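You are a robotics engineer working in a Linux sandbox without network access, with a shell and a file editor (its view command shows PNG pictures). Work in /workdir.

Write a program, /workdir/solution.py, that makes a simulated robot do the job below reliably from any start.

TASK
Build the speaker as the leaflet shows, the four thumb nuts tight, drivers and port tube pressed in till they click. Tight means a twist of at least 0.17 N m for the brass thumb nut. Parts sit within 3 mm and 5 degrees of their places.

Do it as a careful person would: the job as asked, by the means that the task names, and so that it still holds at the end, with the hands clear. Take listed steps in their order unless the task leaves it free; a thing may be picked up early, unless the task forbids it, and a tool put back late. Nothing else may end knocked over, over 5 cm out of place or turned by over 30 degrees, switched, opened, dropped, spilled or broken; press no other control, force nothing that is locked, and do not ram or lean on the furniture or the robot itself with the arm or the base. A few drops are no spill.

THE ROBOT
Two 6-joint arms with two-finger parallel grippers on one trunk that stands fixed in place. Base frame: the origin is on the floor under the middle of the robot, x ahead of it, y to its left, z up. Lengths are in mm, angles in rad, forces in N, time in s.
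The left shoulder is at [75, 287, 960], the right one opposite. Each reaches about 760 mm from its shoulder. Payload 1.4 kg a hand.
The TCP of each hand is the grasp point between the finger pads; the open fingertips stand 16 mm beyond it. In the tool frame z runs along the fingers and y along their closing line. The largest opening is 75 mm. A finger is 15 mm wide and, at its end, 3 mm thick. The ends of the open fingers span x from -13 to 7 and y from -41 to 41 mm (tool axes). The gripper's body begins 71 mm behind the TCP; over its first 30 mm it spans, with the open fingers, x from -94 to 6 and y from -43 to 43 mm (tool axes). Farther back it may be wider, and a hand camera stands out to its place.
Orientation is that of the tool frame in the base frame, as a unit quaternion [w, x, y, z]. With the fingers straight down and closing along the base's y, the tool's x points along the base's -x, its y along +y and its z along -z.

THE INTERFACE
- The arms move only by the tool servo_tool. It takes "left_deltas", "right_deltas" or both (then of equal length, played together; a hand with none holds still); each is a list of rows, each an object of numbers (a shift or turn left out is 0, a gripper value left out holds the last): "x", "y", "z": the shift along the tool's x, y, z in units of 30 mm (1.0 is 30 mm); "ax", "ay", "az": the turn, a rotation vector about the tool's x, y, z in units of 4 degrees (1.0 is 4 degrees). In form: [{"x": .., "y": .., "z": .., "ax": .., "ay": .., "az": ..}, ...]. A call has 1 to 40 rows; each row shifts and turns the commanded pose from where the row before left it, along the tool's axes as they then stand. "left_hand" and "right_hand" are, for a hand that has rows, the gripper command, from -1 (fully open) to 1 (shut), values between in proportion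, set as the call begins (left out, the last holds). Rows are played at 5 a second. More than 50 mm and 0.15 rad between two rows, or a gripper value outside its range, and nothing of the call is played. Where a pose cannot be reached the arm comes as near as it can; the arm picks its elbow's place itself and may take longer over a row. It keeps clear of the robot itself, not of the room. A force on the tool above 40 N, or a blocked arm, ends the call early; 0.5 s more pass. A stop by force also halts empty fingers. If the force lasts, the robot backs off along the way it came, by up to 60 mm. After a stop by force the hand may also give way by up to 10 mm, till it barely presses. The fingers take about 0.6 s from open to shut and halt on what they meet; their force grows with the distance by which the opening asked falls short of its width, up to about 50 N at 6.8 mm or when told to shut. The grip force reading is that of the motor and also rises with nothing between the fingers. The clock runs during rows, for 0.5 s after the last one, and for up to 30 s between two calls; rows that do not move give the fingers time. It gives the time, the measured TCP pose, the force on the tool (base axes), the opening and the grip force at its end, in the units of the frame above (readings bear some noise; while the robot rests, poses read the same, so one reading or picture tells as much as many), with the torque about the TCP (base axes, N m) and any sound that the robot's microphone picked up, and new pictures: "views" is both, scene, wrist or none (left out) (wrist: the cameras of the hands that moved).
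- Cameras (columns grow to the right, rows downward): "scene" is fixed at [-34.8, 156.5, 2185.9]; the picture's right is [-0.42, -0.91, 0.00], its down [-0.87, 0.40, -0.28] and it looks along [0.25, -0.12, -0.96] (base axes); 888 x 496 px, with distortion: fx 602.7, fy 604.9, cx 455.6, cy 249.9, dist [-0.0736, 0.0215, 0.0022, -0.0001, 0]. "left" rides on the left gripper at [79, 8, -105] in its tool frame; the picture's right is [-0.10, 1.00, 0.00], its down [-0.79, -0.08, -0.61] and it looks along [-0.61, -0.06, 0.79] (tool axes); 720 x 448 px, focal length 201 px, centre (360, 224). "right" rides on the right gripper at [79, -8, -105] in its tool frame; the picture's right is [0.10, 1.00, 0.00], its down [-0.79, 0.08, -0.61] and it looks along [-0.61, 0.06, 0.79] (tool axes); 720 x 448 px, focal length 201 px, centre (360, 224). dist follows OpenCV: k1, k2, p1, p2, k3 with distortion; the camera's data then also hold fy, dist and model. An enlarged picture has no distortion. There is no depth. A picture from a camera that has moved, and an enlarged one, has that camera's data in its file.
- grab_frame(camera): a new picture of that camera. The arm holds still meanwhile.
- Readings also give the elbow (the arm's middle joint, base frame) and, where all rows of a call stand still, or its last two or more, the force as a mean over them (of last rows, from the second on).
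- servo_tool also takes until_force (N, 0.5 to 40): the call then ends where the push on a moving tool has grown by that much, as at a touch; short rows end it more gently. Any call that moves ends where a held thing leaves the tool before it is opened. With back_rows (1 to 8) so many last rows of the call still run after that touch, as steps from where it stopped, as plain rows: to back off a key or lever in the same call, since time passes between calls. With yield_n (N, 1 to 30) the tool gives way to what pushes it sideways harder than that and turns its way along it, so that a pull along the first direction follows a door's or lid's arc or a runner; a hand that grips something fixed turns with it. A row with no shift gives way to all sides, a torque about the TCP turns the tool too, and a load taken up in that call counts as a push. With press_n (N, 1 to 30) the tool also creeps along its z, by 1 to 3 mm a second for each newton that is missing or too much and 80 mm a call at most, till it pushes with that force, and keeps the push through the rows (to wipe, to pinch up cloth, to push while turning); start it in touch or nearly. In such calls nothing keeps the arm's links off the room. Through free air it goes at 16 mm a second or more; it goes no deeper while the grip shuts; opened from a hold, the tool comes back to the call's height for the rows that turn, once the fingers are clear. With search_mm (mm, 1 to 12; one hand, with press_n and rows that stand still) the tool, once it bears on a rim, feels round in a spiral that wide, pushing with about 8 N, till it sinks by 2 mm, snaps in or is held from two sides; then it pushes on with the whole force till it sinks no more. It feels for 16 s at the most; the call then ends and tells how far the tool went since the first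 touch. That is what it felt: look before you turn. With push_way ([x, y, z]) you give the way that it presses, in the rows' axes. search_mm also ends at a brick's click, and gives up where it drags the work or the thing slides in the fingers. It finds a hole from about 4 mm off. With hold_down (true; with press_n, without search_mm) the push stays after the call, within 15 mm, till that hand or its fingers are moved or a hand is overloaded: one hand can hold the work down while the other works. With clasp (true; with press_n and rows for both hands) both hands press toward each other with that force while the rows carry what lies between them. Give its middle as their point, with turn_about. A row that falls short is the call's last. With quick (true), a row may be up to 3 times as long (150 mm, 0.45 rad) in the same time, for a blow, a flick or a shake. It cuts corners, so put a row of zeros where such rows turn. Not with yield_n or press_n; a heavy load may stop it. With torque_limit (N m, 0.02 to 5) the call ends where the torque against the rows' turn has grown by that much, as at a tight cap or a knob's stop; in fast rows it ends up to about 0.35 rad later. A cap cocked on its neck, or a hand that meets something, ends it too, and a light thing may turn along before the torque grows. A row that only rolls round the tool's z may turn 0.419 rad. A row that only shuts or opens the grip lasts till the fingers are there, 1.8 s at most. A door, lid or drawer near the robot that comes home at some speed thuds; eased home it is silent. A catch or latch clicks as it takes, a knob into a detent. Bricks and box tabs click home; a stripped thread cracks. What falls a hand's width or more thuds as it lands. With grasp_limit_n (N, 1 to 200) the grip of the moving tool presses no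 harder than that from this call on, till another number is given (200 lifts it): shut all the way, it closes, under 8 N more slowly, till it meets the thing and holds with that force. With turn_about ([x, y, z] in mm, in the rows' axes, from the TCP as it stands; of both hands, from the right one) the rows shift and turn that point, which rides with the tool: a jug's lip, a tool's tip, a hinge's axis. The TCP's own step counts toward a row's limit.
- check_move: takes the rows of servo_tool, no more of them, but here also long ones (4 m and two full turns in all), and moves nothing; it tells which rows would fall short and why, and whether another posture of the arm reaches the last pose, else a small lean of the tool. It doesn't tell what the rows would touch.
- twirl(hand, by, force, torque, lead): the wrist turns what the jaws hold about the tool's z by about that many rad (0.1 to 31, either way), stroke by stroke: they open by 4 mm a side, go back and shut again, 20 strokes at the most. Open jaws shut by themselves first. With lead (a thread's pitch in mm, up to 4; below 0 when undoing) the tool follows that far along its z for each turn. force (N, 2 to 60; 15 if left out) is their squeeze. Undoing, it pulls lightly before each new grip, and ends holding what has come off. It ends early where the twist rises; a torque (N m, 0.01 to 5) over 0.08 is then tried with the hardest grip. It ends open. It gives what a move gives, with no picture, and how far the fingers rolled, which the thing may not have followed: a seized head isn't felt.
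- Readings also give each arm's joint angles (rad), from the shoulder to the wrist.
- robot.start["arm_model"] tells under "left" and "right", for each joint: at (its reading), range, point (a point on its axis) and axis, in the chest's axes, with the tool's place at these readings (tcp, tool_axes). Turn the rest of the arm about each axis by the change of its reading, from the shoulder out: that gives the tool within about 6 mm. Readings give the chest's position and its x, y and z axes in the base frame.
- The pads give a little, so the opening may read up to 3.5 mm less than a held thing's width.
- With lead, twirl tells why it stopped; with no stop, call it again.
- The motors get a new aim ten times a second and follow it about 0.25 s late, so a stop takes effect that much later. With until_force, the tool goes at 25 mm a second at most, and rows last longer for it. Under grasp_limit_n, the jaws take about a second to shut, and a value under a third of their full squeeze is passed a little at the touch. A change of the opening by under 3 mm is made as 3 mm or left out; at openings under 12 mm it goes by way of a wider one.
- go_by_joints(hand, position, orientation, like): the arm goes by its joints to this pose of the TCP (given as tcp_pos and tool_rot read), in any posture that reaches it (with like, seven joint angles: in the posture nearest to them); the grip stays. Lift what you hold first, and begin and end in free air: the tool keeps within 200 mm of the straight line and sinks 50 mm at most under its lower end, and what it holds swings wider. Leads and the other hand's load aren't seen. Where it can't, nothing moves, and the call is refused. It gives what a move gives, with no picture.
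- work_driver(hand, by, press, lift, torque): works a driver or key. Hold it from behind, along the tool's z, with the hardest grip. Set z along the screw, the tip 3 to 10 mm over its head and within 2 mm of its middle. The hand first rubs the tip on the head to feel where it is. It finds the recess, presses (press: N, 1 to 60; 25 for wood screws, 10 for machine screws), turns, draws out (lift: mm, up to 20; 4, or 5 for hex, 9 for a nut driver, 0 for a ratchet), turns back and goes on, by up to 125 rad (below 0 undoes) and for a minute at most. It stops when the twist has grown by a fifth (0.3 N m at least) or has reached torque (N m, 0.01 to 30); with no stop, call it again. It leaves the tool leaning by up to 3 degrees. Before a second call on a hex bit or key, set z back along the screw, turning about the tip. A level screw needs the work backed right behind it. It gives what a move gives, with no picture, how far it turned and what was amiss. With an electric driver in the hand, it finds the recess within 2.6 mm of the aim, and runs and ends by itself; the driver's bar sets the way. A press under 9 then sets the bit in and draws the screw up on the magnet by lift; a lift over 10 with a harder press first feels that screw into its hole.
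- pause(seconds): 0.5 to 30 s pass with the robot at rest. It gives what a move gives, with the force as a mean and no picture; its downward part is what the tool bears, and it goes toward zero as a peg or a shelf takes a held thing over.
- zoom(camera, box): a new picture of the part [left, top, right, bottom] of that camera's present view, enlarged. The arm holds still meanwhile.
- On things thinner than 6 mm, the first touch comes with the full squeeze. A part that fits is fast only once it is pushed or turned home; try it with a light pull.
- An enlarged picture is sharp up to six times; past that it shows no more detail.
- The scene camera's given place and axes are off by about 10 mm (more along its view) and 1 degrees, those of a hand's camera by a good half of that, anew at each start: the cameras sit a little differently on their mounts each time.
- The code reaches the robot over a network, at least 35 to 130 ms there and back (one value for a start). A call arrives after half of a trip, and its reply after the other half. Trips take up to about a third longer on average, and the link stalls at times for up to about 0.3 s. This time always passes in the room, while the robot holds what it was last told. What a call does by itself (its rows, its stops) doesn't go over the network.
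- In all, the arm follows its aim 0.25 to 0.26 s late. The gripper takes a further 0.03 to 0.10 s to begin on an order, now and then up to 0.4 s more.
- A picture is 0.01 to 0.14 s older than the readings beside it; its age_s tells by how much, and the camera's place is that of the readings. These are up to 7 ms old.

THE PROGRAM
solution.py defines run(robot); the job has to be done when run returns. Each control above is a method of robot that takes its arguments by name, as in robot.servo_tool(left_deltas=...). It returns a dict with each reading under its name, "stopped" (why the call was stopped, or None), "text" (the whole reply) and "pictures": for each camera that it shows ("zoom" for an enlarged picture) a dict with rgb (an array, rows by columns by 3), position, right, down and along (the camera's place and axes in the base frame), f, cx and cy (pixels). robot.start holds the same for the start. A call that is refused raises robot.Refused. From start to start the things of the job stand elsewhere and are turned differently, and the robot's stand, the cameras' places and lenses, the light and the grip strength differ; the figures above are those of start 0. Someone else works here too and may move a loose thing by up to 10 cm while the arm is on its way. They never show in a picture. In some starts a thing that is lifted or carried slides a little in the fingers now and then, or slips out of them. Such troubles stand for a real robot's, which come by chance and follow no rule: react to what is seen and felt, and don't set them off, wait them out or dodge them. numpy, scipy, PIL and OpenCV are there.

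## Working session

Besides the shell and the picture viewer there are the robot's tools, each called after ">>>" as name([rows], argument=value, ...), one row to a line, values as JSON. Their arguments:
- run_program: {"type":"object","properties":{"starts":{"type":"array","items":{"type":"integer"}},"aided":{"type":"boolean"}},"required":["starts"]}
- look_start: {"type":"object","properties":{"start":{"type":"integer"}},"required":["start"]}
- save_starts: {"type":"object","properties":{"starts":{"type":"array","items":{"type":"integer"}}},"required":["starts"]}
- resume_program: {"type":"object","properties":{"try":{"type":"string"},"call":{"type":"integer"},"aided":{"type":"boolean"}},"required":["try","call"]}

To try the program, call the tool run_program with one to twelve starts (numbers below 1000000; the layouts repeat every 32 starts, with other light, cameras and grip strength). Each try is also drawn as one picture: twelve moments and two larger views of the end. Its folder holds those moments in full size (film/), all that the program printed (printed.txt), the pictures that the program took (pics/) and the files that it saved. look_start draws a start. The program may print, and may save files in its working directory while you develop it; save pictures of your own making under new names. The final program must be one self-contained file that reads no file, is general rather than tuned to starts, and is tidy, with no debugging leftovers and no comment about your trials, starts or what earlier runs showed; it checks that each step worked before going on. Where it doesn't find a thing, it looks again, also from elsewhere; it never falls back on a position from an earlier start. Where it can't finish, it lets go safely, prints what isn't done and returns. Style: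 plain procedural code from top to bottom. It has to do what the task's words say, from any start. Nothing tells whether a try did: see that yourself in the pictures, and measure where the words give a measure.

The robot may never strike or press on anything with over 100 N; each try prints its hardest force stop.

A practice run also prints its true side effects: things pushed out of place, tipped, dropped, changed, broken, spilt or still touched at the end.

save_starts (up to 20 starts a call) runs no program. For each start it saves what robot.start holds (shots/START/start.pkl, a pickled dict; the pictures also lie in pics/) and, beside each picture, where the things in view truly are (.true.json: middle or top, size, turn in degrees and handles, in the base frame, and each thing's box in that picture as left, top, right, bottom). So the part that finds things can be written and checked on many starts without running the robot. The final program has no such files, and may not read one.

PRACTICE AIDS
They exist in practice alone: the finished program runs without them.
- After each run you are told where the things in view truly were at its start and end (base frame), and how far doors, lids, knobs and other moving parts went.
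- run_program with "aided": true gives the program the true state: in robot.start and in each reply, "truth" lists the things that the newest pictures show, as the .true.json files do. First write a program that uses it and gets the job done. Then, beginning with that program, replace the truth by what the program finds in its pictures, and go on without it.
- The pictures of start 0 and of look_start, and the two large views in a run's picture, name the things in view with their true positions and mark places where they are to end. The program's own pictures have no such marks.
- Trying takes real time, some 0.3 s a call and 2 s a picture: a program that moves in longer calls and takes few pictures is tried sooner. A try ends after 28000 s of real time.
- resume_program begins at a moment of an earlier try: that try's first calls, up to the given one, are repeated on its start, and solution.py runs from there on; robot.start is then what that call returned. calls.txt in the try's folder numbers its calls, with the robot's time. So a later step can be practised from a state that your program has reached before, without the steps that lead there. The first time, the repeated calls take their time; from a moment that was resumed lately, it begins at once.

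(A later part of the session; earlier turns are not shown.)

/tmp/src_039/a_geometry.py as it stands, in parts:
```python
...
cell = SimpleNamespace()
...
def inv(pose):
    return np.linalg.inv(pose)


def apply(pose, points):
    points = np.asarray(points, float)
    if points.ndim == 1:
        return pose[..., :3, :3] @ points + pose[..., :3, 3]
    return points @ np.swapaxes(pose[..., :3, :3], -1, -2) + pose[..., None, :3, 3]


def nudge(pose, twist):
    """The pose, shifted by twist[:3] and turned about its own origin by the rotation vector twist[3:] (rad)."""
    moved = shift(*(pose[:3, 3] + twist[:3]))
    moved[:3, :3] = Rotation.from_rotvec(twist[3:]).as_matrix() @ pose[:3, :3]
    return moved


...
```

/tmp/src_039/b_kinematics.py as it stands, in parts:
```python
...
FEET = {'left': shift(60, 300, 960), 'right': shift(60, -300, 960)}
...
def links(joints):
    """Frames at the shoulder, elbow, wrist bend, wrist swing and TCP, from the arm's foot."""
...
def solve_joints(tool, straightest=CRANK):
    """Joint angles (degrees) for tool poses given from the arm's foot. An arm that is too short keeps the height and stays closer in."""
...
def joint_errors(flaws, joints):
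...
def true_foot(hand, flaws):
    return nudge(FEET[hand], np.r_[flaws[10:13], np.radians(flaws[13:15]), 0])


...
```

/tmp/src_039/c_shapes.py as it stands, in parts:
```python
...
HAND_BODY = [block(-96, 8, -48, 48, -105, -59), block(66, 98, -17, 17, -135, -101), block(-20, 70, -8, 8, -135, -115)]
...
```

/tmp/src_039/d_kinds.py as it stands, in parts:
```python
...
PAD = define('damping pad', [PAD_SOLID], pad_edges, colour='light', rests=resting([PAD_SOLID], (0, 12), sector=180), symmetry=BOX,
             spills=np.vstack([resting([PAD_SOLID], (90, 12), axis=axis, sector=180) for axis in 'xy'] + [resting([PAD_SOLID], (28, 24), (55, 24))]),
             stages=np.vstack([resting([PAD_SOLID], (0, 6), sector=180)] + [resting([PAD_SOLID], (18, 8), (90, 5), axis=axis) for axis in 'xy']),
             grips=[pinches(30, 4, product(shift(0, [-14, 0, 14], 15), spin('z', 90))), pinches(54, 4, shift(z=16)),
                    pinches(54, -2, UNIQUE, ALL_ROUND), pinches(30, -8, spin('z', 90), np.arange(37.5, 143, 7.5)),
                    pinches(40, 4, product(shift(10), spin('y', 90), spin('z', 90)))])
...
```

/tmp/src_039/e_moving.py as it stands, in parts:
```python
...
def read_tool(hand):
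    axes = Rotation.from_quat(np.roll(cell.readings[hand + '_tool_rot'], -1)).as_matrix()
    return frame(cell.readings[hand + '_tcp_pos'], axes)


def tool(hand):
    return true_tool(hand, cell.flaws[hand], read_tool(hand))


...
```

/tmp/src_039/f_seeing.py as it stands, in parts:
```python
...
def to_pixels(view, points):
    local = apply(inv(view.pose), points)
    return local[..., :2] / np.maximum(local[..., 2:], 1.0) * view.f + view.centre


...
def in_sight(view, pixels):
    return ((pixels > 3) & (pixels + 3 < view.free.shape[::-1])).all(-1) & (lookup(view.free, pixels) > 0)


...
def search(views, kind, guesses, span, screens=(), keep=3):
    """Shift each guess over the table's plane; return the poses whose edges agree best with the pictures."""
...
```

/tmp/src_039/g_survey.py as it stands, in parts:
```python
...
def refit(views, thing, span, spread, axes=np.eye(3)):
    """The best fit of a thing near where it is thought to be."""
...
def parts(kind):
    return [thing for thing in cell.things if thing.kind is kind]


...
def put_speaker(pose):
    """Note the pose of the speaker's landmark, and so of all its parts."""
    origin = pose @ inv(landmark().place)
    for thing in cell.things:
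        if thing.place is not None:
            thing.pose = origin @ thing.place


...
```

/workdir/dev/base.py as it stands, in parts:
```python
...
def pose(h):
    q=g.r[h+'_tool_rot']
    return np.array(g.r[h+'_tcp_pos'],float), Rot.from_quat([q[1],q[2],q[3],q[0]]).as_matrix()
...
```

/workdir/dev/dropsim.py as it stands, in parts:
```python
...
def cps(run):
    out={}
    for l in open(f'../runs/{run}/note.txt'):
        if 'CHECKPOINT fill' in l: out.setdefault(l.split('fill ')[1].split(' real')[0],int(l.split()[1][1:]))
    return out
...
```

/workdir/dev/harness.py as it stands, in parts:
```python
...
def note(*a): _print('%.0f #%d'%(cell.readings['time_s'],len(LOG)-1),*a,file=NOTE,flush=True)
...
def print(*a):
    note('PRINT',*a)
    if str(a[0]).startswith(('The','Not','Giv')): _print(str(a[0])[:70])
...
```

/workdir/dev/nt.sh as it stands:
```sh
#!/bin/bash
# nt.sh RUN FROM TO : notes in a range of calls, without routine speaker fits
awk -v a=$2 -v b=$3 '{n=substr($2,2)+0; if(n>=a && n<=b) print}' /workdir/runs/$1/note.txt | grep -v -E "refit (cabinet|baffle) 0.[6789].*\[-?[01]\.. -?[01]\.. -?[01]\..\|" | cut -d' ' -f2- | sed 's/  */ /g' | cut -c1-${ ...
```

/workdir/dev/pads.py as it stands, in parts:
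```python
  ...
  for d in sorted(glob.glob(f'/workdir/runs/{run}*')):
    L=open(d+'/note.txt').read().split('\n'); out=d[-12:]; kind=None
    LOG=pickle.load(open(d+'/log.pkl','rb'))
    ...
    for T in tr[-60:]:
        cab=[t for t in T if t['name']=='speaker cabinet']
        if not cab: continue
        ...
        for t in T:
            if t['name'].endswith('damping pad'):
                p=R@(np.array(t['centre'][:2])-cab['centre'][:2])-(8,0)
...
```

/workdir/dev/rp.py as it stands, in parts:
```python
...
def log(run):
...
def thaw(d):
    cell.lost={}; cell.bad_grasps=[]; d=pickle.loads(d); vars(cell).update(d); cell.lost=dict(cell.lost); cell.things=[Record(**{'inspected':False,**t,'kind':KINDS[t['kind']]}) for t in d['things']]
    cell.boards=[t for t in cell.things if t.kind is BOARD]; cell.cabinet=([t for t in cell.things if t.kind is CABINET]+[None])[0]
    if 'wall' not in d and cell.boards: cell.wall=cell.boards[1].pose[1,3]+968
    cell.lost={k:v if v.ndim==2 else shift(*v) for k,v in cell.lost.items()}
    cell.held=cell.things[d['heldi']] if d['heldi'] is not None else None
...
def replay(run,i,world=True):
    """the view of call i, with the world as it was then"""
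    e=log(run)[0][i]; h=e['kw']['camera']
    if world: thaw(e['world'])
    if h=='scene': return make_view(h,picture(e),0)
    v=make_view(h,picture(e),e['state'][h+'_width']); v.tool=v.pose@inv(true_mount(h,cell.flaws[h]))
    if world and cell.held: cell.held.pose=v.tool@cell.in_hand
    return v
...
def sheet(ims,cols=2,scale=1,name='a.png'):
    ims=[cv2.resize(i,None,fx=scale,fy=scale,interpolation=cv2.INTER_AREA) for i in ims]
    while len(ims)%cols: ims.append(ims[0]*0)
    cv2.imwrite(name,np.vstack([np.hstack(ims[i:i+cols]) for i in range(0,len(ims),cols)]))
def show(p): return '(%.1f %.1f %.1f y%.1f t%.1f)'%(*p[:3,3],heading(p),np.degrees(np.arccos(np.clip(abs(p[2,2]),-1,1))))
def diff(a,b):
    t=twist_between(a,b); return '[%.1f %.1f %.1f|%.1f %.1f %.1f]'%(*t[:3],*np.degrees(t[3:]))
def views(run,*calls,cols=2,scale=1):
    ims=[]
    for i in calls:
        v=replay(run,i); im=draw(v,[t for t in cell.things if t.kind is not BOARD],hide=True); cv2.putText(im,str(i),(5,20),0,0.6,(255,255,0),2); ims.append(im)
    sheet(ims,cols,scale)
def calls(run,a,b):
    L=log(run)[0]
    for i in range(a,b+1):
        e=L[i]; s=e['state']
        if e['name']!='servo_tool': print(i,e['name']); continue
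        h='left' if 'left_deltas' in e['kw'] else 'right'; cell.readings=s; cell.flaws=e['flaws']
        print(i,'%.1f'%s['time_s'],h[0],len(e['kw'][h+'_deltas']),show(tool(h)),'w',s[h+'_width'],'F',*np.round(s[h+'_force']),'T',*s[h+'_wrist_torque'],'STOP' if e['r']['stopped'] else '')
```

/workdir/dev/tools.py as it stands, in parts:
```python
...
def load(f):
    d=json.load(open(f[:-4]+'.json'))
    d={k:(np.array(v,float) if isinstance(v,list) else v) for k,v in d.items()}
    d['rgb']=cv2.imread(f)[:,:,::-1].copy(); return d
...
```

```bash
cd /workdir && sed -n 215,415p src/g_survey.py
```

```text
def refit(views, thing, span, spread, axes=np.eye(3)):
    """The best fit of a thing near where it is thought to be."""
    others = screens(thing)
    turn = [0] if thing.kind.symmetry is ROUND or span < 4 else [-spread[5] / 2, 0, spread[5] / 2]
    guesses = [thing.pose, *search(views, thing.kind, thing.pose @ spin('z', turn), span, others, 1)]
    fits = [fit(views, thing.kind, guess, thing.pose, spread, others, axes=axes) for guess in guesses]
    return max(fits, key=lambda found: found.count)


def find(views, kind, near, radius):
    """The poses in which the views show a thing of this kind that is not known yet, the likeliest first."""
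    heights, ranked = height_map(standing(), 0), []
    for place in likely_places(views, kind, near, radius):
        close = best_views(views, place[:3, 3], 3)
        found = close and recognise(close, kind, place, min(0.4 * kind.size + 4, 24), screens())
        if not found or found.share < (0.5 if fallen(kind) else 0.58):
            continue
        if np.median(headroom(heights, shift(*apply(found.pose, kind.points).T), np.zeros((1, 3)))) >= 0:
            weight = found.count / (1 + np.linalg.norm(found.pose[:2, 3] - near[:2]) / 300) if fallen(kind) else 1
            ranked.append((weight * found.share ** 2, found.pose))
            if found.share > 0.7 and not fallen(kind):
                break
    return [pose for _, pose in sorted(ranked, key=lambda entry: -entry[0])]


def sight_all(views, things, span, tilt):
    return [seen for view in views for thing in things if (seen := sight(view, thing, span, tilt))]


def find_leaflet(views):
    """The leaflet stands behind the boards."""
    behind = np.mean([board.pose[0, 3] for board in cell.boards]) + 205
    near = best_views(views, np.array([behind + 20, 50, TABLE + 40]), 5)
    guesses = product(shift(behind, np.arange(-200, 301, 100), TABLE), spin('z', [-8, -4, 0, 4, 8]))
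    fits = [fit(near, LEAFLET, guess, guess, [40, 40, 3, 1, 1, 8], screens(), (20, 12, 8, 5, 3, 2))
            for guess in search(near, LEAFLET, guesses, 60, screens(), 4)]
    return max(fits, key=lambda found: found.count)


def learn_arms(views):
    """Find the boards, the cabinet and the baffle, and calibrate both arms on them. The boards tell where the table ends."""
    own = {hand: [view for view in views if view.hand == hand] for hand in HANDS}
    cell.boards = [new_thing(BOARD, guess_board(own[hand][0])) for hand in HANDS]
    sightings = []
    for number, pair in enumerate(zip(*own.values())):
        for view, board in zip(pair, cell.boards):
            sightings += sight_all([view], [board], 36 if number else 60, 3 if number else 6)
        calibrate(sightings, views)
    for hand, board in zip(HANDS, cell.boards[::-1]):
        sightings += sight_all(own[hand][:2], [board], 60, 3)
    calibrate(sightings, views)
    left, right = (board.pose[:3, 3] for board in cell.boards)
    cell.table_front, cell.wall = min(left[0], right[0]) - 205, right[1] + 968
    for kind, near, z in ((CABINET, (left + right) / 2, RIM), (BAFFLE, left, BOARD_TOP + 26)):
        poses = find(views, kind, near, 260)
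        if not poses:
            raise Trouble(f'the {kind.name} was not found')
        new_thing(kind, level(poses[0], z))
    for span in (20, 8):
        sightings = sight_all(views, cell.things[-4:], span, 1)
        calibrate(sightings, views)
    cell.cabinet, cell.speaker_known = cell.things[-2], True
    cell.cabinet.place = np.eye(4)


def look_round(hand, aside=0.0):
    """Take wide pictures of the table from all of a hand's viewpoints, shifted that far toward the middle."""
    side = -np.sign(FEET[hand][1, 3])
    views = []
    for x, y, z, yaw, tilt in VIEWPOINTS:
        travel(hand, stance(x - aside / 2, side * (y + aside), z, side * yaw, tilt), 0 if hand in cell.fingertips else None)
        if hand not in cell.fingertips:
            cell.fingertips[hand], _ = find_fingertips(snap(hand, (270, 160, 450, 272)))
            cell.flaws[hand][15:18] = FINGERTIPS - apply(cell.mounts[hand], cell.fingertips[hand])
            grip(hand, 0)
        views.append(snap(hand))
    return views


def parts(kind):
    return [thing for thing in cell.things if thing.kind is kind]


def loose(kind):
    return [thing for thing in parts(kind) if thing.place is None]


def missing():
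    return [kind for kind, step in STEPS.items() for _ in range(len(step.places) - len(parts(kind)))]


def forget(thing):
    cell.things.remove(thing)
    cell.lost[thing.kind.name] = level(shift(*middle(thing) - thing.pose[:3, 3]) @ thing.pose, TABLE)


def landmark():
    """The part of the speaker that shows best where it stands."""
    return next((thing for thing in parts(BAFFLE) if thing.place is not None), cell.cabinet)


def put_speaker(pose):
    """Note the pose of the speaker's landmark, and so of all its parts."""
    origin = pose @ inv(landmark().place)
    for thing in cell.things:
        if thing.place is not None:
            thing.pose = origin @ thing.place


def level_speaker():
    """Drop the slight lean that close looks have added up to."""
    mark = landmark()
    put_speaker(level(mark.pose, support(mark.pose[:3, 3]) + RIM - TABLE + mark.place[2, 3]))


def views_of(views, thing):
    top = apply(thing.pose, thing.kind.points)[:, 2].max()
    return best_views(views, np.r_[middle(thing)[:2], top + 2], 3)


def find_speaker(views):
    """Look for the speaker where it stood, then all round there. Tells whether it was found."""
    mark = landmark()
    close = views_of(views, mark)
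    others = [thing for thing in screens() if thing.place is None]
    for turns, span in (([0], 12), (np.arange(-90, 91, 6), 110)):
        guesses = search(close, mark.kind, mark.pose @ spin('z', turns), span, others, 6) if close else []
        for guess in guesses:
            found = fit(close, mark.kind, guess, guess, [15, 15, 2, 0.5, 0.5, 8], others, (14, 8, 5, 3, 2))
            if found.share > 0.55:
                put_speaker(found.pose)
                return True
    return False


def take_stock(views):
    """Follow the loose parts, and forget those that are not where they were."""
    for thing in [thing for kind in STEPS for thing in loose(kind)]:
        close = [view for view in views_of(views, thing) if np.linalg.norm(view.pose[:3, 3] - middle(thing)) < 330]
        if close:
            found = refit(close, thing, 12, [8, 8, 1, 1, 1, 6])
            if found.shown > 30 and found.count < 0.4 * found.shown:
                forget(thing)
            elif found.share > 0.55 and gap(found.pose, thing.pose)[0] > 3:
                thing.pose = found.pose


def rounds(near):
    """The order in which to look round for something near a point: the hand, and how far aside."""
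    hands = sorted(HANDS, key=lambda hand: np.linalg.norm(FEET[hand][:3, 3] - near))
    return [(hand, aside) for aside in (30, -25) for hand in hands]


def look_again():
    """See where the speaker and the loose parts are, from more and more places until the speaker is found."""
    views = [snap(cell.active)]
    for hand, aside in [(None, 0), *rounds(middle(cell.cabinet))]:
        views += look_round(hand, aside) if hand else []
        cell.speaker_known = find_speaker(views) or cell.speaker_known
        if cell.speaker_known:
            return take_stock(views)
    raise Trouble('the speaker was not found')


def start_up(robot):
    cell.robot, cell.readings, cell.sounds = robot, dict(robot.start), ''
    cell.lenses, cell.scene_size = robot.start['pictures'], robot.start['pictures']['scene']['rgb'].shape[1::-1]
    cell.mounts = {hand: inv(read_tool(hand)) @ camera_of(cell.lenses[hand]) for hand in HANDS}
    cell.flaws = {hand: FLAWS_USUAL.copy() for hand in HANDS}
    cell.aims = {hand: read_tool(hand) for hand in HANDS}
    cell.lags = {hand: np.zeros(6) for hand in HANDS}
    cell.things, cell.fingertips, cell.held, cell.active, cell.bad_grasps, cell.lost = [], {}, None, 'right', [], {}
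    new_thing(CHEST, np.eye(4))


def find_everything(views):
    learn_arms(views)
    new_thing(LEAFLET, find_leaflet(views).pose)
    holder = cell.boards[0].pose @ BRACE_HOLDER
    found = recognise(best_views(views, holder[:3, 3], 3), BRACE, holder, 15, screens())
    if found.share > 0.55:
        new_thing(BRACE, found.pose)
    for kind in missing():
        for pose in find(views, kind, last_seen(kind)[:3, 3], 340)[:1]:
            new_thing(kind, pose)
    cell.overview = overview()


def survey():
    for aside in (0, 30, -25):
        try:
            find_everything(look_round('left', aside) + look_round('right', aside))
            break
        except Trouble as trouble:
            print(f'{trouble}; looking again')
            del cell.things[1:]
    else:
        raise Defeat('the work place was not recognised')
```

```bash
cd /workdir && cat src/h_plan*
```

```text
# ---------------------------------------------------------------- planning

HOVER = 50.0
GAPE = 14.0
DETOUR = 0.45
NUT_OPENING = 38.0


def clearance_maps(*left_out):
    return [(worth, height_map(standing(*left_out), margin)) for worth, margin in ((0.4, 1), (0.75, 4), (1.0, 8))]


def tilt_of(tools):
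    return np.degrees(np.arccos(np.clip(-tools[..., 2, 2], -1, 1)))


def comfort(hand, tools, opening=None, maps=(), least=0.5):
    """From 1 down to 0: how well the hand can come straight down to these poses."""
    merit = np.zeros(len(tools))
    which = np.flatnonzero((tools[:, 2, 2] < -0.62) & (np.abs(tools[:, 2, 1]) < 0.36) & (apply(tools, -WRIST_TO_TCP)[:, 1] < cell.wall - 125))
    joints = np.minimum(leeway(hand, tools[which]), leeway(hand, shift(z=HOVER) @ tools[which]))
    which, joints = which[joints > 0], joints[joints > 0]
    clear = which
    merit[which] = 0.0 if maps else 1.0
    for worth, heights in maps:
        clear = clear[headroom(heights, tools[clear], hand_points(opening)) > least]
        merit[clear] = worth
    merit[which] *= (1 - np.exp(-joints / 7)) * (1 - np.maximum(tilt_of(tools[which]) - 8, 0) / 100 - np.abs(tools[which, 2, 1]))
    return merit


def best_of(tools, opening, worth, *left_out):
    """The hand, and the number of the pose, that is best to go to from where the hands stand. The hand is None if neither can."""
    maps = clearance_maps(*left_out)
    ease = np.array([worth * comfort(hand, tools, opening, maps) * (1.2 if hand == cell.active else 1) / (1 + gap(tools, tool(hand))[1] / 300)
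                     for hand in HANDS])
    side, choice = np.unravel_index(ease.argmax(), ease.shape)
    return HANDS[side] if ease.max() > 0 else None, choice


def holds(kind):
    """Every way to hold a kind of thing: the hand, the span and the tool's pose in the thing's frame."""
    return [(hand, span, grasp) for hand in HANDS for span, grasps in kind.grips for grasp in grasps]


def comforts(kind, poses, gape, maps=(), least=0.5):
    """The comfort of each hold (last axis) on a thing at these poses (first axis) in each of its symmetries."""
    poses = product(poses, kind.symmetry)
    merit = [comfort(hand, product(poses, grasps), span + gape, maps, least).reshape(-1, len(kind.symmetry), len(grasps))
             for hand in HANDS for span, grasps in kind.grips]
    return np.concatenate(merit, -1)


def hold_tools(kind, poses):
    """The tool's poses that go with the comforts."""
    return product(poses, kind.symmetry, [grasp for _, _, grasp in holds(kind)]).reshape(len(poses), len(kind.symmetry), -1, 4, 4)


def luck(tools):
    """1, halved for each time that the tool has failed near these poses."""
    return 0.5 ** sum(np.less(np.transpose(gap(tools, bad)), (20, 25)).all(-1) for bad in cell.bad_grasps)


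def takes(thing, gape, maps, least):
    """The merit of each hold on a thing where it lies: its comfort, the camera's view of the thing, and how it has worked so far."""
    merit = comforts(thing.kind, thing.pose[None], gape, maps, least)[0]
    tools = hold_tools(thing.kind, thing.pose[None])[0][merit > 0]
    eyes = apply(shift(z=HOVER) @ tools, cell.mounts['left'][:3, 3] * (1, 0, 1))
    sight = np.linspace(tools[:, :3, 3] + 10 * UP, eyes, 30).reshape(-1, 3)
    seen = (headroom(maps[0][1], shift(*sight.T), np.zeros((1, 3))) > 0).reshape(30, -1).all(0)
    merit[merit > 0] *= np.where(seen, 1, 0.4) * luck(tools)
    return merit


def free_poses(thing, step, margin, stages=None):
    """Poses in which a thing can be set down between the boards or on the right one."""
    left, right = (board.pose[:3, 3] for board in cell.boards)
    spots = [shift(x, y, support((x, y, 0))) for x in np.arange(cell.table_front + 45, right[0] + 120, step)
             for y in np.arange(right[1] - 100, left[1] - 160, step)]
    poses = product(spots, thing.kind.stages if stages is None else stages)
    corners = apply(poses, np.vstack(thing.kind.solids)[::3])
    on_table = corners[..., 0].min(1) > cell.table_front + 12
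    poses = poses[on_table]
    return poses[headroom(height_map(standing(thing), margin), poses, thing.kind.points) > -2]


def plan_move(thing, goals, gape, worth=1.0):
    """The first move on a thing's best way to one of the goals, with stops on the table to change the hold."""
    kind, maps = thing.kind, clearance_maps(thing)
    for take_gape, least in ((GAPE, 0.5), (8, 0.5), (5, -6)):
        take = takes(thing, take_gape, maps, least)
        if take.max() > 0.15:
            break
    put = comforts(kind, goals, gape, maps) * np.reshape(worth, (-1, 1, 1))
    if kind is not CABINET:
        put *= np.clip(((40 if kind.symmetry is ROUND else 48) - tilt_of(hold_tools(kind, goals))) / 20, 0.12, 1)
    places, last = goals, len(goals)
    if (take.max(0) * put.max((0, 1))).max() < DETOUR * 0.7:
        stops = free_poses(thing, 45, 12)
        stops = np.random.default_rng(0).permutation(stops)[:300]
        there = comforts(kind, stops, GAPE, maps)
        onward = put.max((0, 1))
        for _ in range(4):
            via = there * DETOUR * (there * onward).max((1, 2), keepdims=True, initial=0)
            onward = np.maximum(onward, via.max((0, 1), initial=0))
        places, put = np.vstack([goals, stops]), np.vstack([put, via])
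    merit = take.max(0) * put
    place, turn, hold = np.unravel_index(merit.argmax(), merit.shape)
    hand, span, grasp = holds(kind)[hold]
    return SimpleNamespace(hand=hand, span=span, grasp=grasp, relabel=kind.symmetry[take[:, hold].argmax()], merit=merit.max(), ease=take.max(),
                           opening=min(span + take_gape, 75), least=least, goal=places[place] @ kind.symmetry[turn], final=place < last)


def plan_rough(thing):
    """A move for a part that none of its grips fits: across its middle anyhow, and onto open ground as it lies. None if there is none."""
    at, points = middle(thing), apply(thing.pose, thing.kind.points)
    tools = product(shift(*at), turns(24), spin('y', 180 - np.arange(-15, 50, 10)), shift(z=[-12, -20]))
    spans = 2 * np.abs(apply(inv(tools), points)[..., 1]).max(1)
    stops = free_poses(thing, 45, 25, product(turns(12), shift(-at[0], -at[1], -points[:, 2].min()), thing.pose))
    for spare, opening in np.mgrid[10:0:-7, 25:76:5].reshape(2, -1).T.tolist():
        hand, choice = best_of(tools, opening, luck(tools) * (spans < opening - spare), thing)
        if hand and len(stops):
            grasp = inv(thing.pose) @ tools[choice]
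            return SimpleNamespace(hand=hand, span=spans[choice], grasp=grasp, relabel=np.eye(4), opening=opening, least=0, final=False,
                                   goal=stops[comfort(hand, stops @ grasp, opening, clearance_maps(thing)).argmax()], merit=1.0)
    return None


def plan_cabinet():
    """The cabinet's next move to where all of the job is in good reach, or None if it may stay."""
    cabinet = cell.cabinet
    places = np.vstack([cabinet.pose[None], free_poses(cabinet, 15, 7)])
    studs = apply(places, np.c_[STUDS, np.zeros(4)])
    far = np.min([np.linalg.norm((studs - foot[:3, 3])[..., :2], axis=-1) for foot in FEET.values()], 0).max(1)
    worth = np.clip((560 - far) / 120, 0.02, 1) * np.clip((studs[..., 0].min(1) - 225) / 50, 0.02, 1)
    for thing in cell.things:
        if thing.kind in (BAFFLE, BRACE):
            take = comforts(thing.kind, thing.pose[None], GAPE).max(1)
            worth *= (take * comforts(thing.kind, places @ STEPS[thing.kind].places[0], GAPE).max(1)).max(1) / max(take.max(), 0.01)
    if worth[0] > 0.6 * worth.max():
        return None
    best = np.argsort(-worth)[:200]
    return plan_move(cabinet, places[best], GAPE, (worth[best] / worth.max()) ** 2)


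def plan_stop(hand):
    """The best pose in which to set the held thing down as it is held now."""
    thing = cell.held
    stops = product(np.vstack([cell.taken_from[None], free_poses(thing, 45, 12)]), thing.kind.symmetry)
    merit = comfort(hand, stops @ inv(cell.in_hand), width(hand) + 10, clearance_maps())
    merit *= np.exp(-np.linalg.norm(stops[:, :2, 3] - cell.taken_from[:2, 3], axis=1) / 300)
    return stops[merit.argmax()] if merit.max() > 0 else cell.taken_from


def plan_arc(nut):
    """The hand that can turn a nut farthest in one stroke, and its holds on the nut along that stroke."""
    heights = height_map(standing(nut), 3)
    arcs = []
    for lean in (0, 10, 20, 30):
        grasps = product(shift(z=-5), spin('z', np.arange(0, -720, -7.5)), spin('y', 180 - lean), shift(z=-12))
        tools = nut.pose @ grasps
        clear = headroom(heights, tools, hand_points(NUT_OPENING)) > 0
        for hand in HANDS:
            room = np.minimum(leeway(hand, tools), leeway(hand, shift(z=25) @ tools))
            runs, count = ndimage.label(clear & (room > 4))
            arcs += [(np.minimum(room, 15)[runs == run].sum() * (1 - lean / 60), hand, grasps[runs == run])
                     for run in range(1, count + 1) if np.sum(runs == run) > 5]
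    if not arcs:
        raise Trouble('a thumb nut is out of reach')
    return max(arcs, key=lambda arc: arc[0])[1:]
```

```bash
cd /workdir/dev && cat > pad2.py <<'EOF'
from rp import *
import sys,re,os
out=[]
for R in sys.argv[1:]:
  for d in sorted(glob.glob(f'/workdir/runs/{R}*')):
    run=os.path.basename(d); L,E=log(run)
    N=open(d+'/note.txt').read().split('\n')
    cps=[(int(re.search(r'#(\d+)',l).group(1)),l) for l in N if 'CHECKPOINT fill' in l]
    b=[i for i,l in cps if 'brace' in l]; f=[i for i,l in cps if 'baffle' in l]; p=[i for i,l in cps if 'pad' in l]
    if not b or not f or not L[-1]['r'].get('truth'): continue
    T=L[-1]['r']['truth']; cab=[t for t in T if t['name']=='speaker cabinet'][0]
    # average truth over all the moments after both pads are placed
    tru={0:set(),1:set()}
    for e in L[b[0]:]:
        T=e['r'].get('truth') or []; cab=[t for t in T if t['name']=='speaker cabinet']
        if not cab: continue
        cab=cab[0]; a=np.radians(cab['yaw']); Rm=np.array([[np.cos(a),np.sin(a)],[-np.sin(a),np.cos(a)]])
        for t in T:
            if t['name'].endswith('damping pad'):
                q=Rm@(np.array(t['centre'][:2])-cab['centre'][:2])-(8,0); k=int(q[0]>-20); tru[k].add(tuple(np.round(q-([-94,50][k],0),1)))
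    tru={k:np.mean(list(v),0) for k,v in tru.items()}
    # confirm calls
    conf={}
    for l in N:
        m=re.search(r'#(\d+)\s+refit damping pad',l)
        if m and int(m.group(1))<=b[0]:
            i=int(m.group(1)); thaw(L[i]['world'])
            if cell.held is None:
                for t in parts(PAD):
                    if t.place is None:
                        q=(inv(cell.cabinet.pose)@t.pose)[:3,3]
                        if abs(q[1])<0.01 and abs(q[2]+50)<0.01: conf[int(q[0]>-20)]=i
    for k,i in conf.items():
        for e in E:
            if e['i']<i or e['i']>f[0] or e['kw']['camera']=='scene': continue
            v=replay(run,e['i'])
            if v.f<250: continue
            pads=[t for t in parts(PAD) if abs((inv(cell.cabinet.pose)@t.pose)[0,3]-[-94,50][k])<0.1 and t is not cell.held]
            if not pads: continue
            t=pads[0]; place=inv(cell.cabinet.pose)@t.pose
            if not in_sight(v,to_pixels(v,t.pose[:3,3]+(0,0,20))): continue
            if e['i']>i:
                c=refit([v],cell.cabinet,3,[3,3,1.5,.4,.4,1.5])
                if c.share<0.5 or c.count<100: continue
                put_speaker(c.pose); t.pose=cell.cabinet.pose@place
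            s=refit([v],t,3,[3,3,.3,.3,.3,3])
            if s.share<0.45: continue
            q=(inv(cell.cabinet.pose)@s.pose)[:3,3]-place[:3,3]; eye=apply(inv(t.pose),v.pose[:3,3]); eye=apply(inv(cell.cabinet.pose),v.pose[:3,3])-place[:3,3]
            out.append((run,k,e['i']==i,*q[:2],*tru[k],s.share,s.count,*eye,v.f))
            print(run,k,e['i'],'C' if e['i']==i else ' ',np.round(q[:2],1),np.round(tru[k],1),'%.2f %d'%(s.share,s.count),np.round(eye),'f%d'%v.f,flush=True)
pickle.dump(out,open('/tmp/pad2.pkl','wb'))
EOF
python3 pad2.py 038 039 035 > /tmp/pad2.txt 2>&1; tail -5 /tmp/pad2.txt; cat > pad3.py <<'EOF'
import pickle,numpy as np
o=pickle.load(open('/tmp/pad2.pkl','rb'))
A=np.array([r[2:] for r in o],float); C=A[:,0]>0
for nm,m in (('confirm',C),('later',~C)):
    e=A[m,1:3]-A[m,3:5]; print(nm,m.sum(),'mean',e.mean(0).round(2),'sd',e.std(0).round(2),'true sd',A[m,3:5].std(0).round(2))
    sl=A[m,7:9]/A[m,9:10]
    for k in (0,1):
        X=np.c_[np.ones(m.sum()),sl[:,k]]; c=np.linalg.lstsq(X,e[:,k],rcond=None)[0]; print('  axis',k,'coef',c.round(2),'resid',(e[:,k]-X@c).std().round(2),'slope sd',sl[:,k].std().round(2))
EOF
python3 pad3.py
```

```text
035_start85 1 166   [ 1.2 -1.2] [ 1.  -2.1] 0.74 109 [ -60. -104.  205.] f278
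035_start85 1 167   [ 1.2 -1.3] [ 1.  -2.1] 0.81 119 [ -60. -104.  205.] f458
035_start85 1 169   [ 1.2 -1.3] [ 1.  -2.1] 0.74 108 [ -59. -101.  192.] f259
035_start85 1 190   [ 1.2 -1.2] [ 1.  -2.1] 0.76 110 [ -64. -101.  183.] f252
035_start85 1 191   [ 1.1 -1.6] [ 1.  -2.1] 0.77 111 [ -64. -101.  183.] f563
confirm 57 mean [0.11 0.19] sd [0.24 0.37] true sd [0.8  0.88]
  axis 0 coef [ 0.03 -0.62] resid 0.21 slope sd 0.19
  axis 1 coef [-0.05 -0.61] resid 0.31 slope sd 0.35
later 435 mean [-0.04  0.27] sd [0.39 0.36] true sd [0.81 0.91]
  axis 0 coef [ 0.1  -0.59] resid 0.31 slope sd 0.41
  axis 1 coef [ 0.02 -0.7 ] resid 0.31 slope sd 0.26
```

```bash
cd /workdir/dev && cat >> pad3.py <<'EOF'
n=np.hypot(*A[:,3:5].T); idx=[i for i in np.argsort(-n) if C[i]][:8]
for i in idx: print(o[i][0],o[i][1],'seen',A[i,1:3].round(1),'true',A[i,3:5].round(1),n[i].round(1))
EOF
python3 pad3.py; grep -n "on_plane" -r ../src; tail -3 /tmp/sv.txt; grep -v "missing \[\] *$" /tmp/sv.txt | head -20; wc -l /tmp/sv.txt
```

```text
confirm 57 mean [0.11 0.19] sd [0.24 0.37] true sd [0.8  0.88]
  axis 0 coef [ 0.03 -0.62] resid 0.21 slope sd 0.19
  axis 1 coef [-0.05 -0.61] resid 0.31 slope sd 0.35
later 435 mean [-0.04  0.27] sd [0.39 0.36] true sd [0.81 0.91]
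  axis 0 coef [ 0.1  -0.59] resid 0.31 slope sd 0.41
  axis 1 coef [ 0.02 -0.7 ] resid 0.31 slope sd 0.26
035_start85 1 seen [ 0.9 -1.8] true [ 1.  -2.1] 2.3
035_start79 0 seen [-0.2 -1.3] true [-0.3 -2.1] 2.1
039_start107 1 seen [-1.3 -1.4] true [-1.5 -1.5] 2.1
038_start105 0 seen [-1.1 -1.5] true [-1.5 -1. ] 1.8
035_start76 0 seen [-1.  -1.1] true [-1.1 -1.4] 1.8
035_start72 0 seen [ 1.8 -0.6] true [ 1.7 -0.4] 1.8
035_start74 0 seen [ 1.5 -1.1] true [ 1.2 -1.3] 1.7
039_start116 0 seen [-0.  -1.2] true [-0.3 -1.7] 1.7
../src/f_seeing.py:16:def on_plane(view, pixels, z):
038_start97 missing [] 
038_start98 missing [] 
038_start99 missing []  thumb nut [ 0. -2. -1.] t20/0 turn -36; thumb nut [-0. -0.  0.] t9/30 turn 152;
035_start67 missing []  thumb nut [ 1. -1. -1.] t10/30 turn 152;
038_start99 missing []  thumb nut [ 0. -2. -1.] t20/0 turn -36; thumb nut [-0. -0.  0.] t9/30 turn 152;
18 /tmp/sv.txt
```

```bash
cd /workdir && dev/nt.sh 039_start109 690 790 170 | grep -v "refit\| off \|PECK" | head -70; python3 - <<'EOF'
import pickle
L=pickle.load(open('/workdir/runs/039_start109/log.pkl','rb'))
print(L[709]['r']['text'][:600])
EOF
```

```text
#695 taken F [-0.3 0. -0.8] T [ 0. -0.02 0. ] w 36.3 g 55.4 
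#695 SET DOWN (345.3 -293.5 767.6 y90.0 t85.0)
#699 let go F [-2.4 0.6 4. ] T [-0.09 0. -0.04] w 36.3 g 55.9 
#703 CHECKPOINT fill port tube real 1388 cpu 61
#705 TAKE port tube (344.8 -291.0 768.5 y90.6 t83.9) right span 37.8 (344.8 -287.5 777.4 y-90.2 t38.9) merit 0.18 stop (390.3 -230.1 802.0 y-45.0 t0.0)
#709 PRINT LEANT
#709 PRINT something is in the way at the port tube; trying again
#709 GET CLEAR F [-2.3 -1.4 4.1] T [-0.09 0.16 0.02] w 52.4 g 0.1 
#710 PRINT LEANT
#711 LOOK AGAIN
#712 CHECKPOINT fill port tube real 1406 cpu 64
#714 TAKE port tube (344.2 -292.0 769.5 y88.8 t84.3) right span 37.8 (344.1 -288.4 778.4 y89.9 t39.3) merit 0.10 stop (390.3 -320.1 802.0 y105.0 t0.0)
#720 STOP servo_tool stopped in row 5 (right hand): the held thing left the tool; the commanded pose is now the measured one
#720 PRINT stopped in row 5 (right hand): the held thing left the tool; the commanded pose is now the measured one; trying again
#720 GET CLEAR F [1.7 0.7 0.4] T [ 0.03 0. -0.01] w 0.0 g 38.6 
#720 FORGET port tube (343.3 -291.5 808.8 y-89.2 t83.9)
#723 LOOK AGAIN
#724 CHECKPOINT fill port tube real 1420 cpu 67
#726 CHANGED port tube ['(354.0 -296.1 775.0 y0.0 t0.0)'] TRUE ['360 -308 765 y-24 t84'] cab ['443 54 794 y-89 t0'] (429.6 51.0 794.5 y0.0 t0.0)
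#726 INSPECT port tube (354.0 -296.1 775.0 y0.0 t0.0)
#732 inspected True (343.2 -308.8 765.6 y90.3 t84.4) up 0.10 TRUE ['360 -308 765 y-24 t84']
#734 TAKE port tube (344.5 -281.9 768.3 y90.3 t84.4) right span 37.8 (344.7 -278.3 777.2 y-92.6 t39.4) merit 0.09 stop (390.3 -230.1 802.0 y-45.0 t0.0)
#738 PRINT LEANT
#738 PRINT something is in the way at the port tube; trying again
#738 GET CLEAR F [-2.8 -1.9 5.6] T [-0.13 0.15 -0.03] w 52.0 g 0.0 
#739 PRINT LEANT
#740 LOOK AGAIN
#741 CHECKPOINT fill port tube real 1452 cpu 72
#743 TAKE port tube (342.9 -285.0 769.5 y89.8 t84.2) right span 37.8 (342.8 -288.6 781.1 y-92.9 t1.8) merit 0.08 stop (345.3 -293.5 767.6 y90.0 t85.0)
#750 taken F [ 1.9 0.2 -1.8] T [ 0.02 -0.03 -0.04] w 36.0 g 55.6 
#750 SET DOWN (345.3 -293.5 767.6 y90.0 t85.0)
#754 let go F [1.5 0.5 3.7] T [ 0.06 0.05 -0.02] w 36.0 g 55.6 
#758 CHECKPOINT fill port tube real 1474 cpu 75
#761 INSPECT port tube (341.4 -320.3 765.5 y0.0 t0.0)
#767 inspected True (341.9 -320.0 764.8 y92.2 t83.7) up 0.11 TRUE ['360 -317 765 y-116 t84']
#767 TAKE port tube (340.9 -293.2 767.8 y92.2 t83.7) right span 37.8 (341.1 -298.5 779.3 y91.9 t6.3) merit 0.08 stop (345.3 -256.8 767.6 y90.0 t85.0)
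#774 taken F [ 0.6 -1.2 -0.3] T [-0.02 0. -0.01] w 36.8 g 55.9 
#774 SET DOWN (345.3 -256.8 767.6 y90.0 t85.0)
#779 let go F [ 2.8 -0.5 2.4] T [-0.01 0.06 0.05] w 36.8 g 56.1 
#783 CHECKPOINT fill port tube real 1515 cpu 80
#785 INSPECT port tube (339.0 -228.9 766.4 y0.0 t0.0)
time_s: 1603.0
left_tcp_pos: [201.8, 441.7, 1041.0]
left_tool_rot: [0.186, -0.374, 0.905, 0.078]
left_force: [0.6, 1.2, 1.7]
left_wrist_torque: [0.03, -0.01, 0.0]
left_width: 39.9
left_grasp_force: 0.1
left_joint angles: [-0.784, -0.443, 0.0, 1.929, 1.25, 1.573, 0.0]
left_elbow: [-6.1, 233.9, 1199.1]
right_tcp_pos: [356.4, -279.0, 783.7]
right_tool_rot: [-0.209, -0.658, 0.681, -0.244]
right_force: [-2.3, -1.4, 4.1]
right_wrist_torque: [-0.09, 0.16, 0.02]
right_width: 52.4
right_grasp_force: 0.1
right_joint angles: [0.492, 0.733, 0.0, 1.972, 0.747, 2.157, -0.948]
right_elbow: [233.1, -207.1, 11
```

```bash
cd /workdir && python3 - <<'EOF'
import pickle,glob,re
L=pickle.load(open('/workdir/runs/039_start109/log.pkl','rb'))
for i in (709,710,738): print(L[i]['r']['text'][600:]); print(list(L[i]['r'].keys()))
EOF
grep -c LEANT runs/03[3-9]*/note.txt | grep -v ":0"; cat runs/039_start109/printed.txt; ls runs/039_start109 | grep -v "^ov_\|^cp_"; cd dev; python3 - <<'EOF'
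import sys; sys.path.insert(0,'.')
from rp import *
calls('039_start109',705,712); calls('039_start109',734,740)
EOF
```

```text
55.9]
right joints allow a turn about the tool's z of: [3.142, -1.047]
the right forearm leant on something, up to 10 N
chest position: [-0.2, -0.1, 960.2]
chest axes: [[1.0, 0.0, 0.0003], [0.0, 1.0, 0.0001], [-0.0003, -0.0001, 1.0]]
['stopped', 'text', 'time_s', 'left_tcp_pos', 'left_tool_rot', 'left_force', 'left_wrist_torque', 'left_width', 'left_grasp_force', 'left_joint angles', 'left_elbow', 'right_tcp_pos', 'right_tool_rot', 'right_force', 'right_wrist_torque', 'right_width', 'right_grasp_force', 'right_joint angles', 'right_elbow', "right joints allow a turn about the tool's z of", 'the right forearm leant on something, up to 10 N', 'chest position', 'chest axes', 'truth']
.1]
right joints allow a turn about the tool's z of: [3.142, -1.047]
the right forearm leant on something, up to 10 N
chest position: [0.0, 0.0, 960.2]
chest axes: [[1.0, 0.0, 0.0], [0.0, 1.0, 0.0], [0.0, 0.0, 1.0]]
['stopped', 'text', 'time_s', 'left_tcp_pos', 'left_tool_rot', 'left_force', 'left_wrist_torque', 'left_width', 'left_grasp_force', 'left_joint angles', 'left_elbow', 'right_tcp_pos', 'right_tool_rot', 'right_force', 'right_wrist_torque', 'right_width', 'right_grasp_force', 'right_joint angles', 'right_elbow', "right joints allow a turn about the tool's z of", 'the right forearm leant on something, up to 10 N', 'chest position', 'chest axes', 'truth']
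154.0]
right joints allow a turn about the tool's z of: [3.142, -1.047]
the right forearm leant on something, up to 13 N
chest position: [-0.3, -0.1, 960.2]
chest axes: [[1.0, 0.0, 0.0003], [0.0, 1.0, 0.0001], [-0.0003, -0.0001, 1.0]]
['stopped', 'text', 'time_s', 'left_tcp_pos', 'left_tool_rot', 'left_force', 'left_wrist_torque', 'left_width', 'left_grasp_force', 'left_joint angles', 'left_elbow', 'right_tcp_pos', 'right_tool_rot', 'right_force', 'right_wrist_torque', 'right_width', 'right_grasp_force', 'right_joint angles', 'right_elbow', "right joints allow a turn about the tool's z of", 'the right forearm leant on something, up to 13 N', 'chest position', 'chest axes', 'truth']
runs/039_start109/note.txt:4
The speaker is built.
JUDGE []
t 1944 real 1627 from 01:30
calls.txt
film
film.png
log.pkl
note.txt
pics
printed.txt
solution.py
705 zoom
706 1599.7 r 30 (346.4 -291.6 827.2 y-90.5 t37.9) w 52.4 F -1.0 0.0 0.0 T 0.05 0.0 0.01 
707 zoom
708 zoom
709 1603.0 r 12 (344.4 -287.9 788.7 y-90.1 t39.0) w 52.4 F -2.0 -1.0 4.0 T -0.09 0.16 0.02 
710 1605.9 r 12 (345.9 -286.6 897.1 y-89.6 t39.2) w 52.4 F -0.0 -1.0 -1.0 T 0.0 0.01 0.01 
711 go_by_joints
712 zoom
734 zoom
735 1674.2 r 30 (344.0 -280.3 826.5 y-92.8 t38.8) w 52.0 F 0.0 0.0 0.0 T 0.02 0.02 0.01 
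736 zoom
737 zoom
738 1677.3 r 12 (344.6 -280.2 794.9 y-93.3 t39.1) w 52.0 F -3.0 -2.0 6.0 T -0.13 0.15 -0.03 
739 1680.2 r 12 (344.1 -281.5 897.9 y-93.1 t39.3) w 52.0 F -0.0 0.0 -0.0 T 0.01 -0.02 0.01 
740 go_by_joints
```

```bash
cd /workdir/dev; python3 - <<'EOF'
import sys; sys.path.insert(0,'.')
from rp import *
views('039_start109',705,707,712,725,cols=2,scale=1) if 0 else None
L,E=log('039_start109')
ims=[]
for i in (705,707,712,726):
    e=L[i]; print(i,e['name'],e['kw'])
    if 'file' in e: ims.append(cv2.resize(cv2.imread(e['file']),(720,448)))
sheet(ims,2)
for t in L[726]['r']['truth']: print(t['name'],t['centre'],t['size'],t['yaw'],t['tilt'])
EOF
```

```text
705 zoom {'camera': 'scene', 'box': [0.0, 0.0, 888.0, 496.0]}
707 zoom {'camera': 'right', 'box': [0.0, 0.0, 720.0, 448.0]}
712 zoom {'camera': 'right', 'box': [0.0, 0.0, 720.0, 448.0]}
726 zoom {'camera': 'scene', 'box': [0.0, 0.0, 888.0, 496.0]}
speaker cabinet [443.0, 54.0, 794.0] [296.0, 110.0, 109.0] -89.0 0
crossover [442.0, 91.0, 769.0] [54.0, 52.0, 28.0] -89.0 0
window brace [443.0, 49.0, 789.0] [84.0, 9.0, 68.0] -178.0 0
damping pad [445.0, -4.0, 775.0] [30.0, 54.0, 40.0] 91.0 0
damping pad [441.0, 139.0, 775.0] [30.0, 54.0, 40.0] 92.0 0
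speaker baffle [444.0, 46.0, 831.0] [280.0, 110.0, 12.0] -88.0 0
woofer [441.0, 129.0, 826.0] [58.0, 58.0, 41.0] 112.0 0
woofer [444.0, 15.0, 826.0] [58.0, 58.0, 41.0] -4.0 0
tweeter [443.0, 72.0, 833.0] [42.0, 42.0, 27.0] -8.0 0
port tube [360.0, -308.0, 765.0] [38.0, 38.0, 54.0] -24.0 84
brass thumb nut [486.0, -77.0, 844.0] [24.0, 24.0, 15.0] -31.0 0
brass thumb nut [400.0, 169.0, 844.0] [24.0, 24.0, 15.0] -102.0 0
brass thumb nut [406.0, -79.0, 844.0] [24.0, 24.0, 15.0] 169.0 0
brass thumb nut [480.0, 171.0, 844.0] [24.0, 24.0, 15.0] -29.0 0
cabinet parts board [445.0, 382.0, 753.0] [280.0, 320.0, 26.0] -90.0 0
driver parts board [430.0, -262.0, 746.0] [280.0, 320.0, 12.0] -91.0 0
```

View /workdir/dev/a.png

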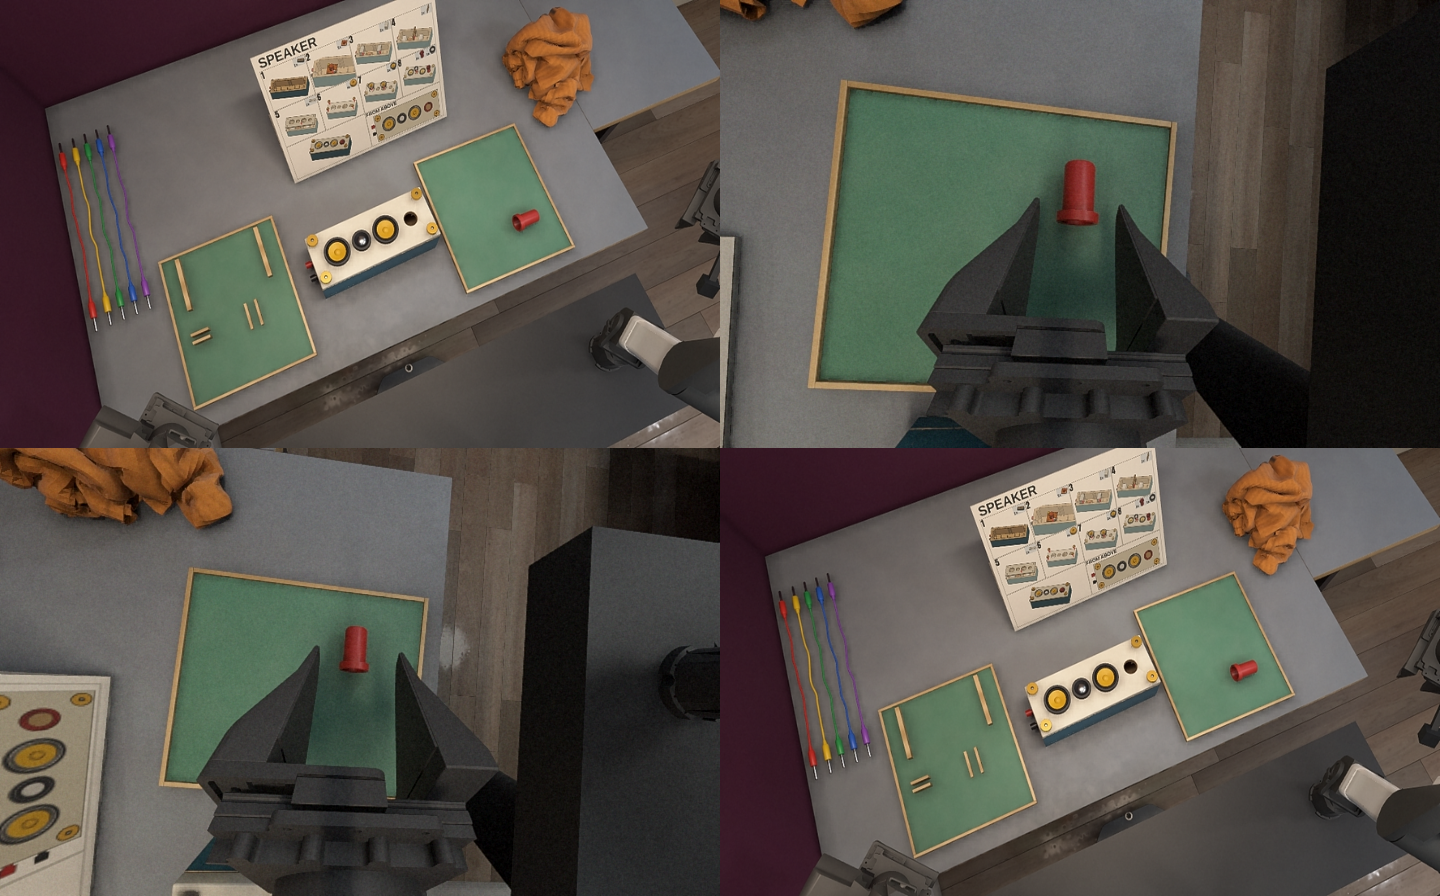

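```bash
cd /workdir/dev; cat > t1.py <<'EOF'
from rp import *
L,E=log('039_start109')
for a,b in ((708,709),(737,738)):
    thaw(L[a]['world']); h='right'
    aim=cell.aims[h]
    print('lags',cell.lags[h],'flaws',cell.flaws[h][:10])
    j0=solve_joints(inv(FEET[h])@aim); r0=solve_joints(inv(FEET[h])@read_tool(h)); print('aim',j0,'aim-read',j0-r0)
    for r in L[b]['kw']['right_deltas']:
        aim=nudge(aim,np.r_[aim[:3,:3]@[30*r.get(k,0) for k in 'xyz'],aim[:3,:3]@np.radians([4*r.get('a'+k,0) for k in 'xyz'])])
    cell.readings=L[b]['state']
    j0=solve_joints(inv(FEET[h])@aim); r0=solve_joints(inv(FEET[h])@read_tool(h)); print('aim',j0,'aim-read',j0-r0, diff(aim,read_tool(h)))
    print(np.degrees(cell.readings['right_joint angles']))
    fl=cell.flaws[h]
    for f in links(r0+joint_errors(fl,r0)): print((true_foot(h,fl)@f)[:3,3])
    T=tool(h); print('cam',apply(T,HAND_BODY[1]).round())
    print('cab',show(cell.cabinet.pose), [show(b.pose) for b in cell.boards])
EOF
python3 t1.py; grep -l "leant\|LEANT" ../runs/*/note.txt | head -20
```

```text
lags [ 0.25 -0.15  0.93 -0.8  -0.19  0.04] flaws [ 0.25 -1.    2.11  2.5  -0.16  1.33  2.61 -3.1  12.69 13.88]
aim [-26.61  35.42 112.67  49.42 -32.68  55.39] aim-read [ 0.25 -0.15  0.93 -0.8  -0.19  0.04]
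aim [-28.09  43.76 113.99  40.09 -34.02  54.26] aim-read [ 0.18  1.72  1.01 -2.74 -0.5  -0.09] [2.5 3.4 11.7|0.4 0.3 0.1]
[ 28.19  42.     0.   112.99  42.8  123.59 -54.32]
[  77.56 -290.36  960.17]
[ 230.51 -207.37 1158.7 ]
[ 367.73 -136.04  959.35]
[ 344.75 -148.84  890.18]
[ 344.37 -287.87  788.75]
cam [[ 362. -254.  935.]
 [ 362. -276.  909.]
 [ 328. -254.  935.]
 [ 328. -276.  909.]
 [ 362. -279.  955.]
 [ 361. -301.  929.]
 [ 328. -279.  955.]
 [ 327. -301.  929.]]
cab (429.7 43.0 825.0 y-89.1 t0.0) ['(436.2 379.1 748.0 y-0.6 t0.0)', '(414.1 -265.1 748.0 y-1.7 t0.0)']
lags [-0.15  0.01  0.28 -0.32 -0.28 -0.08] flaws [ 0.25 -1.    2.11  2.5  -0.16  1.33  2.61 -3.1  12.69 13.88]
aim [-28.67  38.12 108.53  53.87 -31.88  50.57] aim-read [-0.15  0.01  0.28 -0.32 -0.28 -0.08]
aim [-28.98  45.67 109.84  44.71 -32.63  50.49] aim-read [-0.07  2.9   0.24 -2.67 -0.16  0.17] [1.8 1.1 17.1|0.4 -0.4 -0.3]
[ 28.88  42.8    0.   109.61  47.5  122.5  -50.42]
[  77.45 -290.17  960.17]
[ 231.73 -204.22 1156.4 ]
[ 376.02 -127.02  964.37]
[ 351.22 -141.14  896.1 ]
[ 344.62 -280.18  794.88]
cam [[ 362. -247.  941.]
 [ 361. -269.  915.]
 [ 328. -245.  941.]
 [ 327. -267.  915.]
 [ 361. -272.  962.]
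 [ 360. -293.  935.]
 [ 327. -270.  961.]
 [ 326. -292.  935.]]
cab (429.7 43.0 825.0 y-89.1 t0.0) ['(436.2 379.1 748.0 y-0.6 t0.0)', '(414.1 -265.1 748.0 y-1.7 t0.0)']
../runs/039_start109/note.txt
```

```bash
cd /workdir; ls runs/039_start109/film; python3 - <<'EOF'
import cv2,glob,numpy as np
fs=sorted(glob.glob('/workdir/runs/039_start109/film/*'))
ims=[cv2.imread(f) for f in fs]; print([i.shape for i in ims])
sel=[cv2.resize(ims[k],(720,int(720*ims[k].shape[0]/ims[k].shape[1]))) for k in (3,6,9,10)]
cv2.imwrite('/workdir/dev/a.png',np.vstack([np.hstack(sel[:2]),np.hstack(sel[2:])]))
EOF
```

```text
00_0s.png
01_58s.png
02_113s.png
03_203s.png
04_320s.png
05_449s.png
06_687s.png
07_892s.png
08_1106s.png
09_1366s.png
10_1600s.png
11_1945s.png
[(400, 640, 3), (400, 640, 3), (400, 640, 3), (400, 640, 3), (400, 640, 3), (400, 640, 3), (400, 640, 3), (400, 640, 3), (400, 640, 3), (400, 640, 3), (400, 640, 3), (400, 640, 3)]
```

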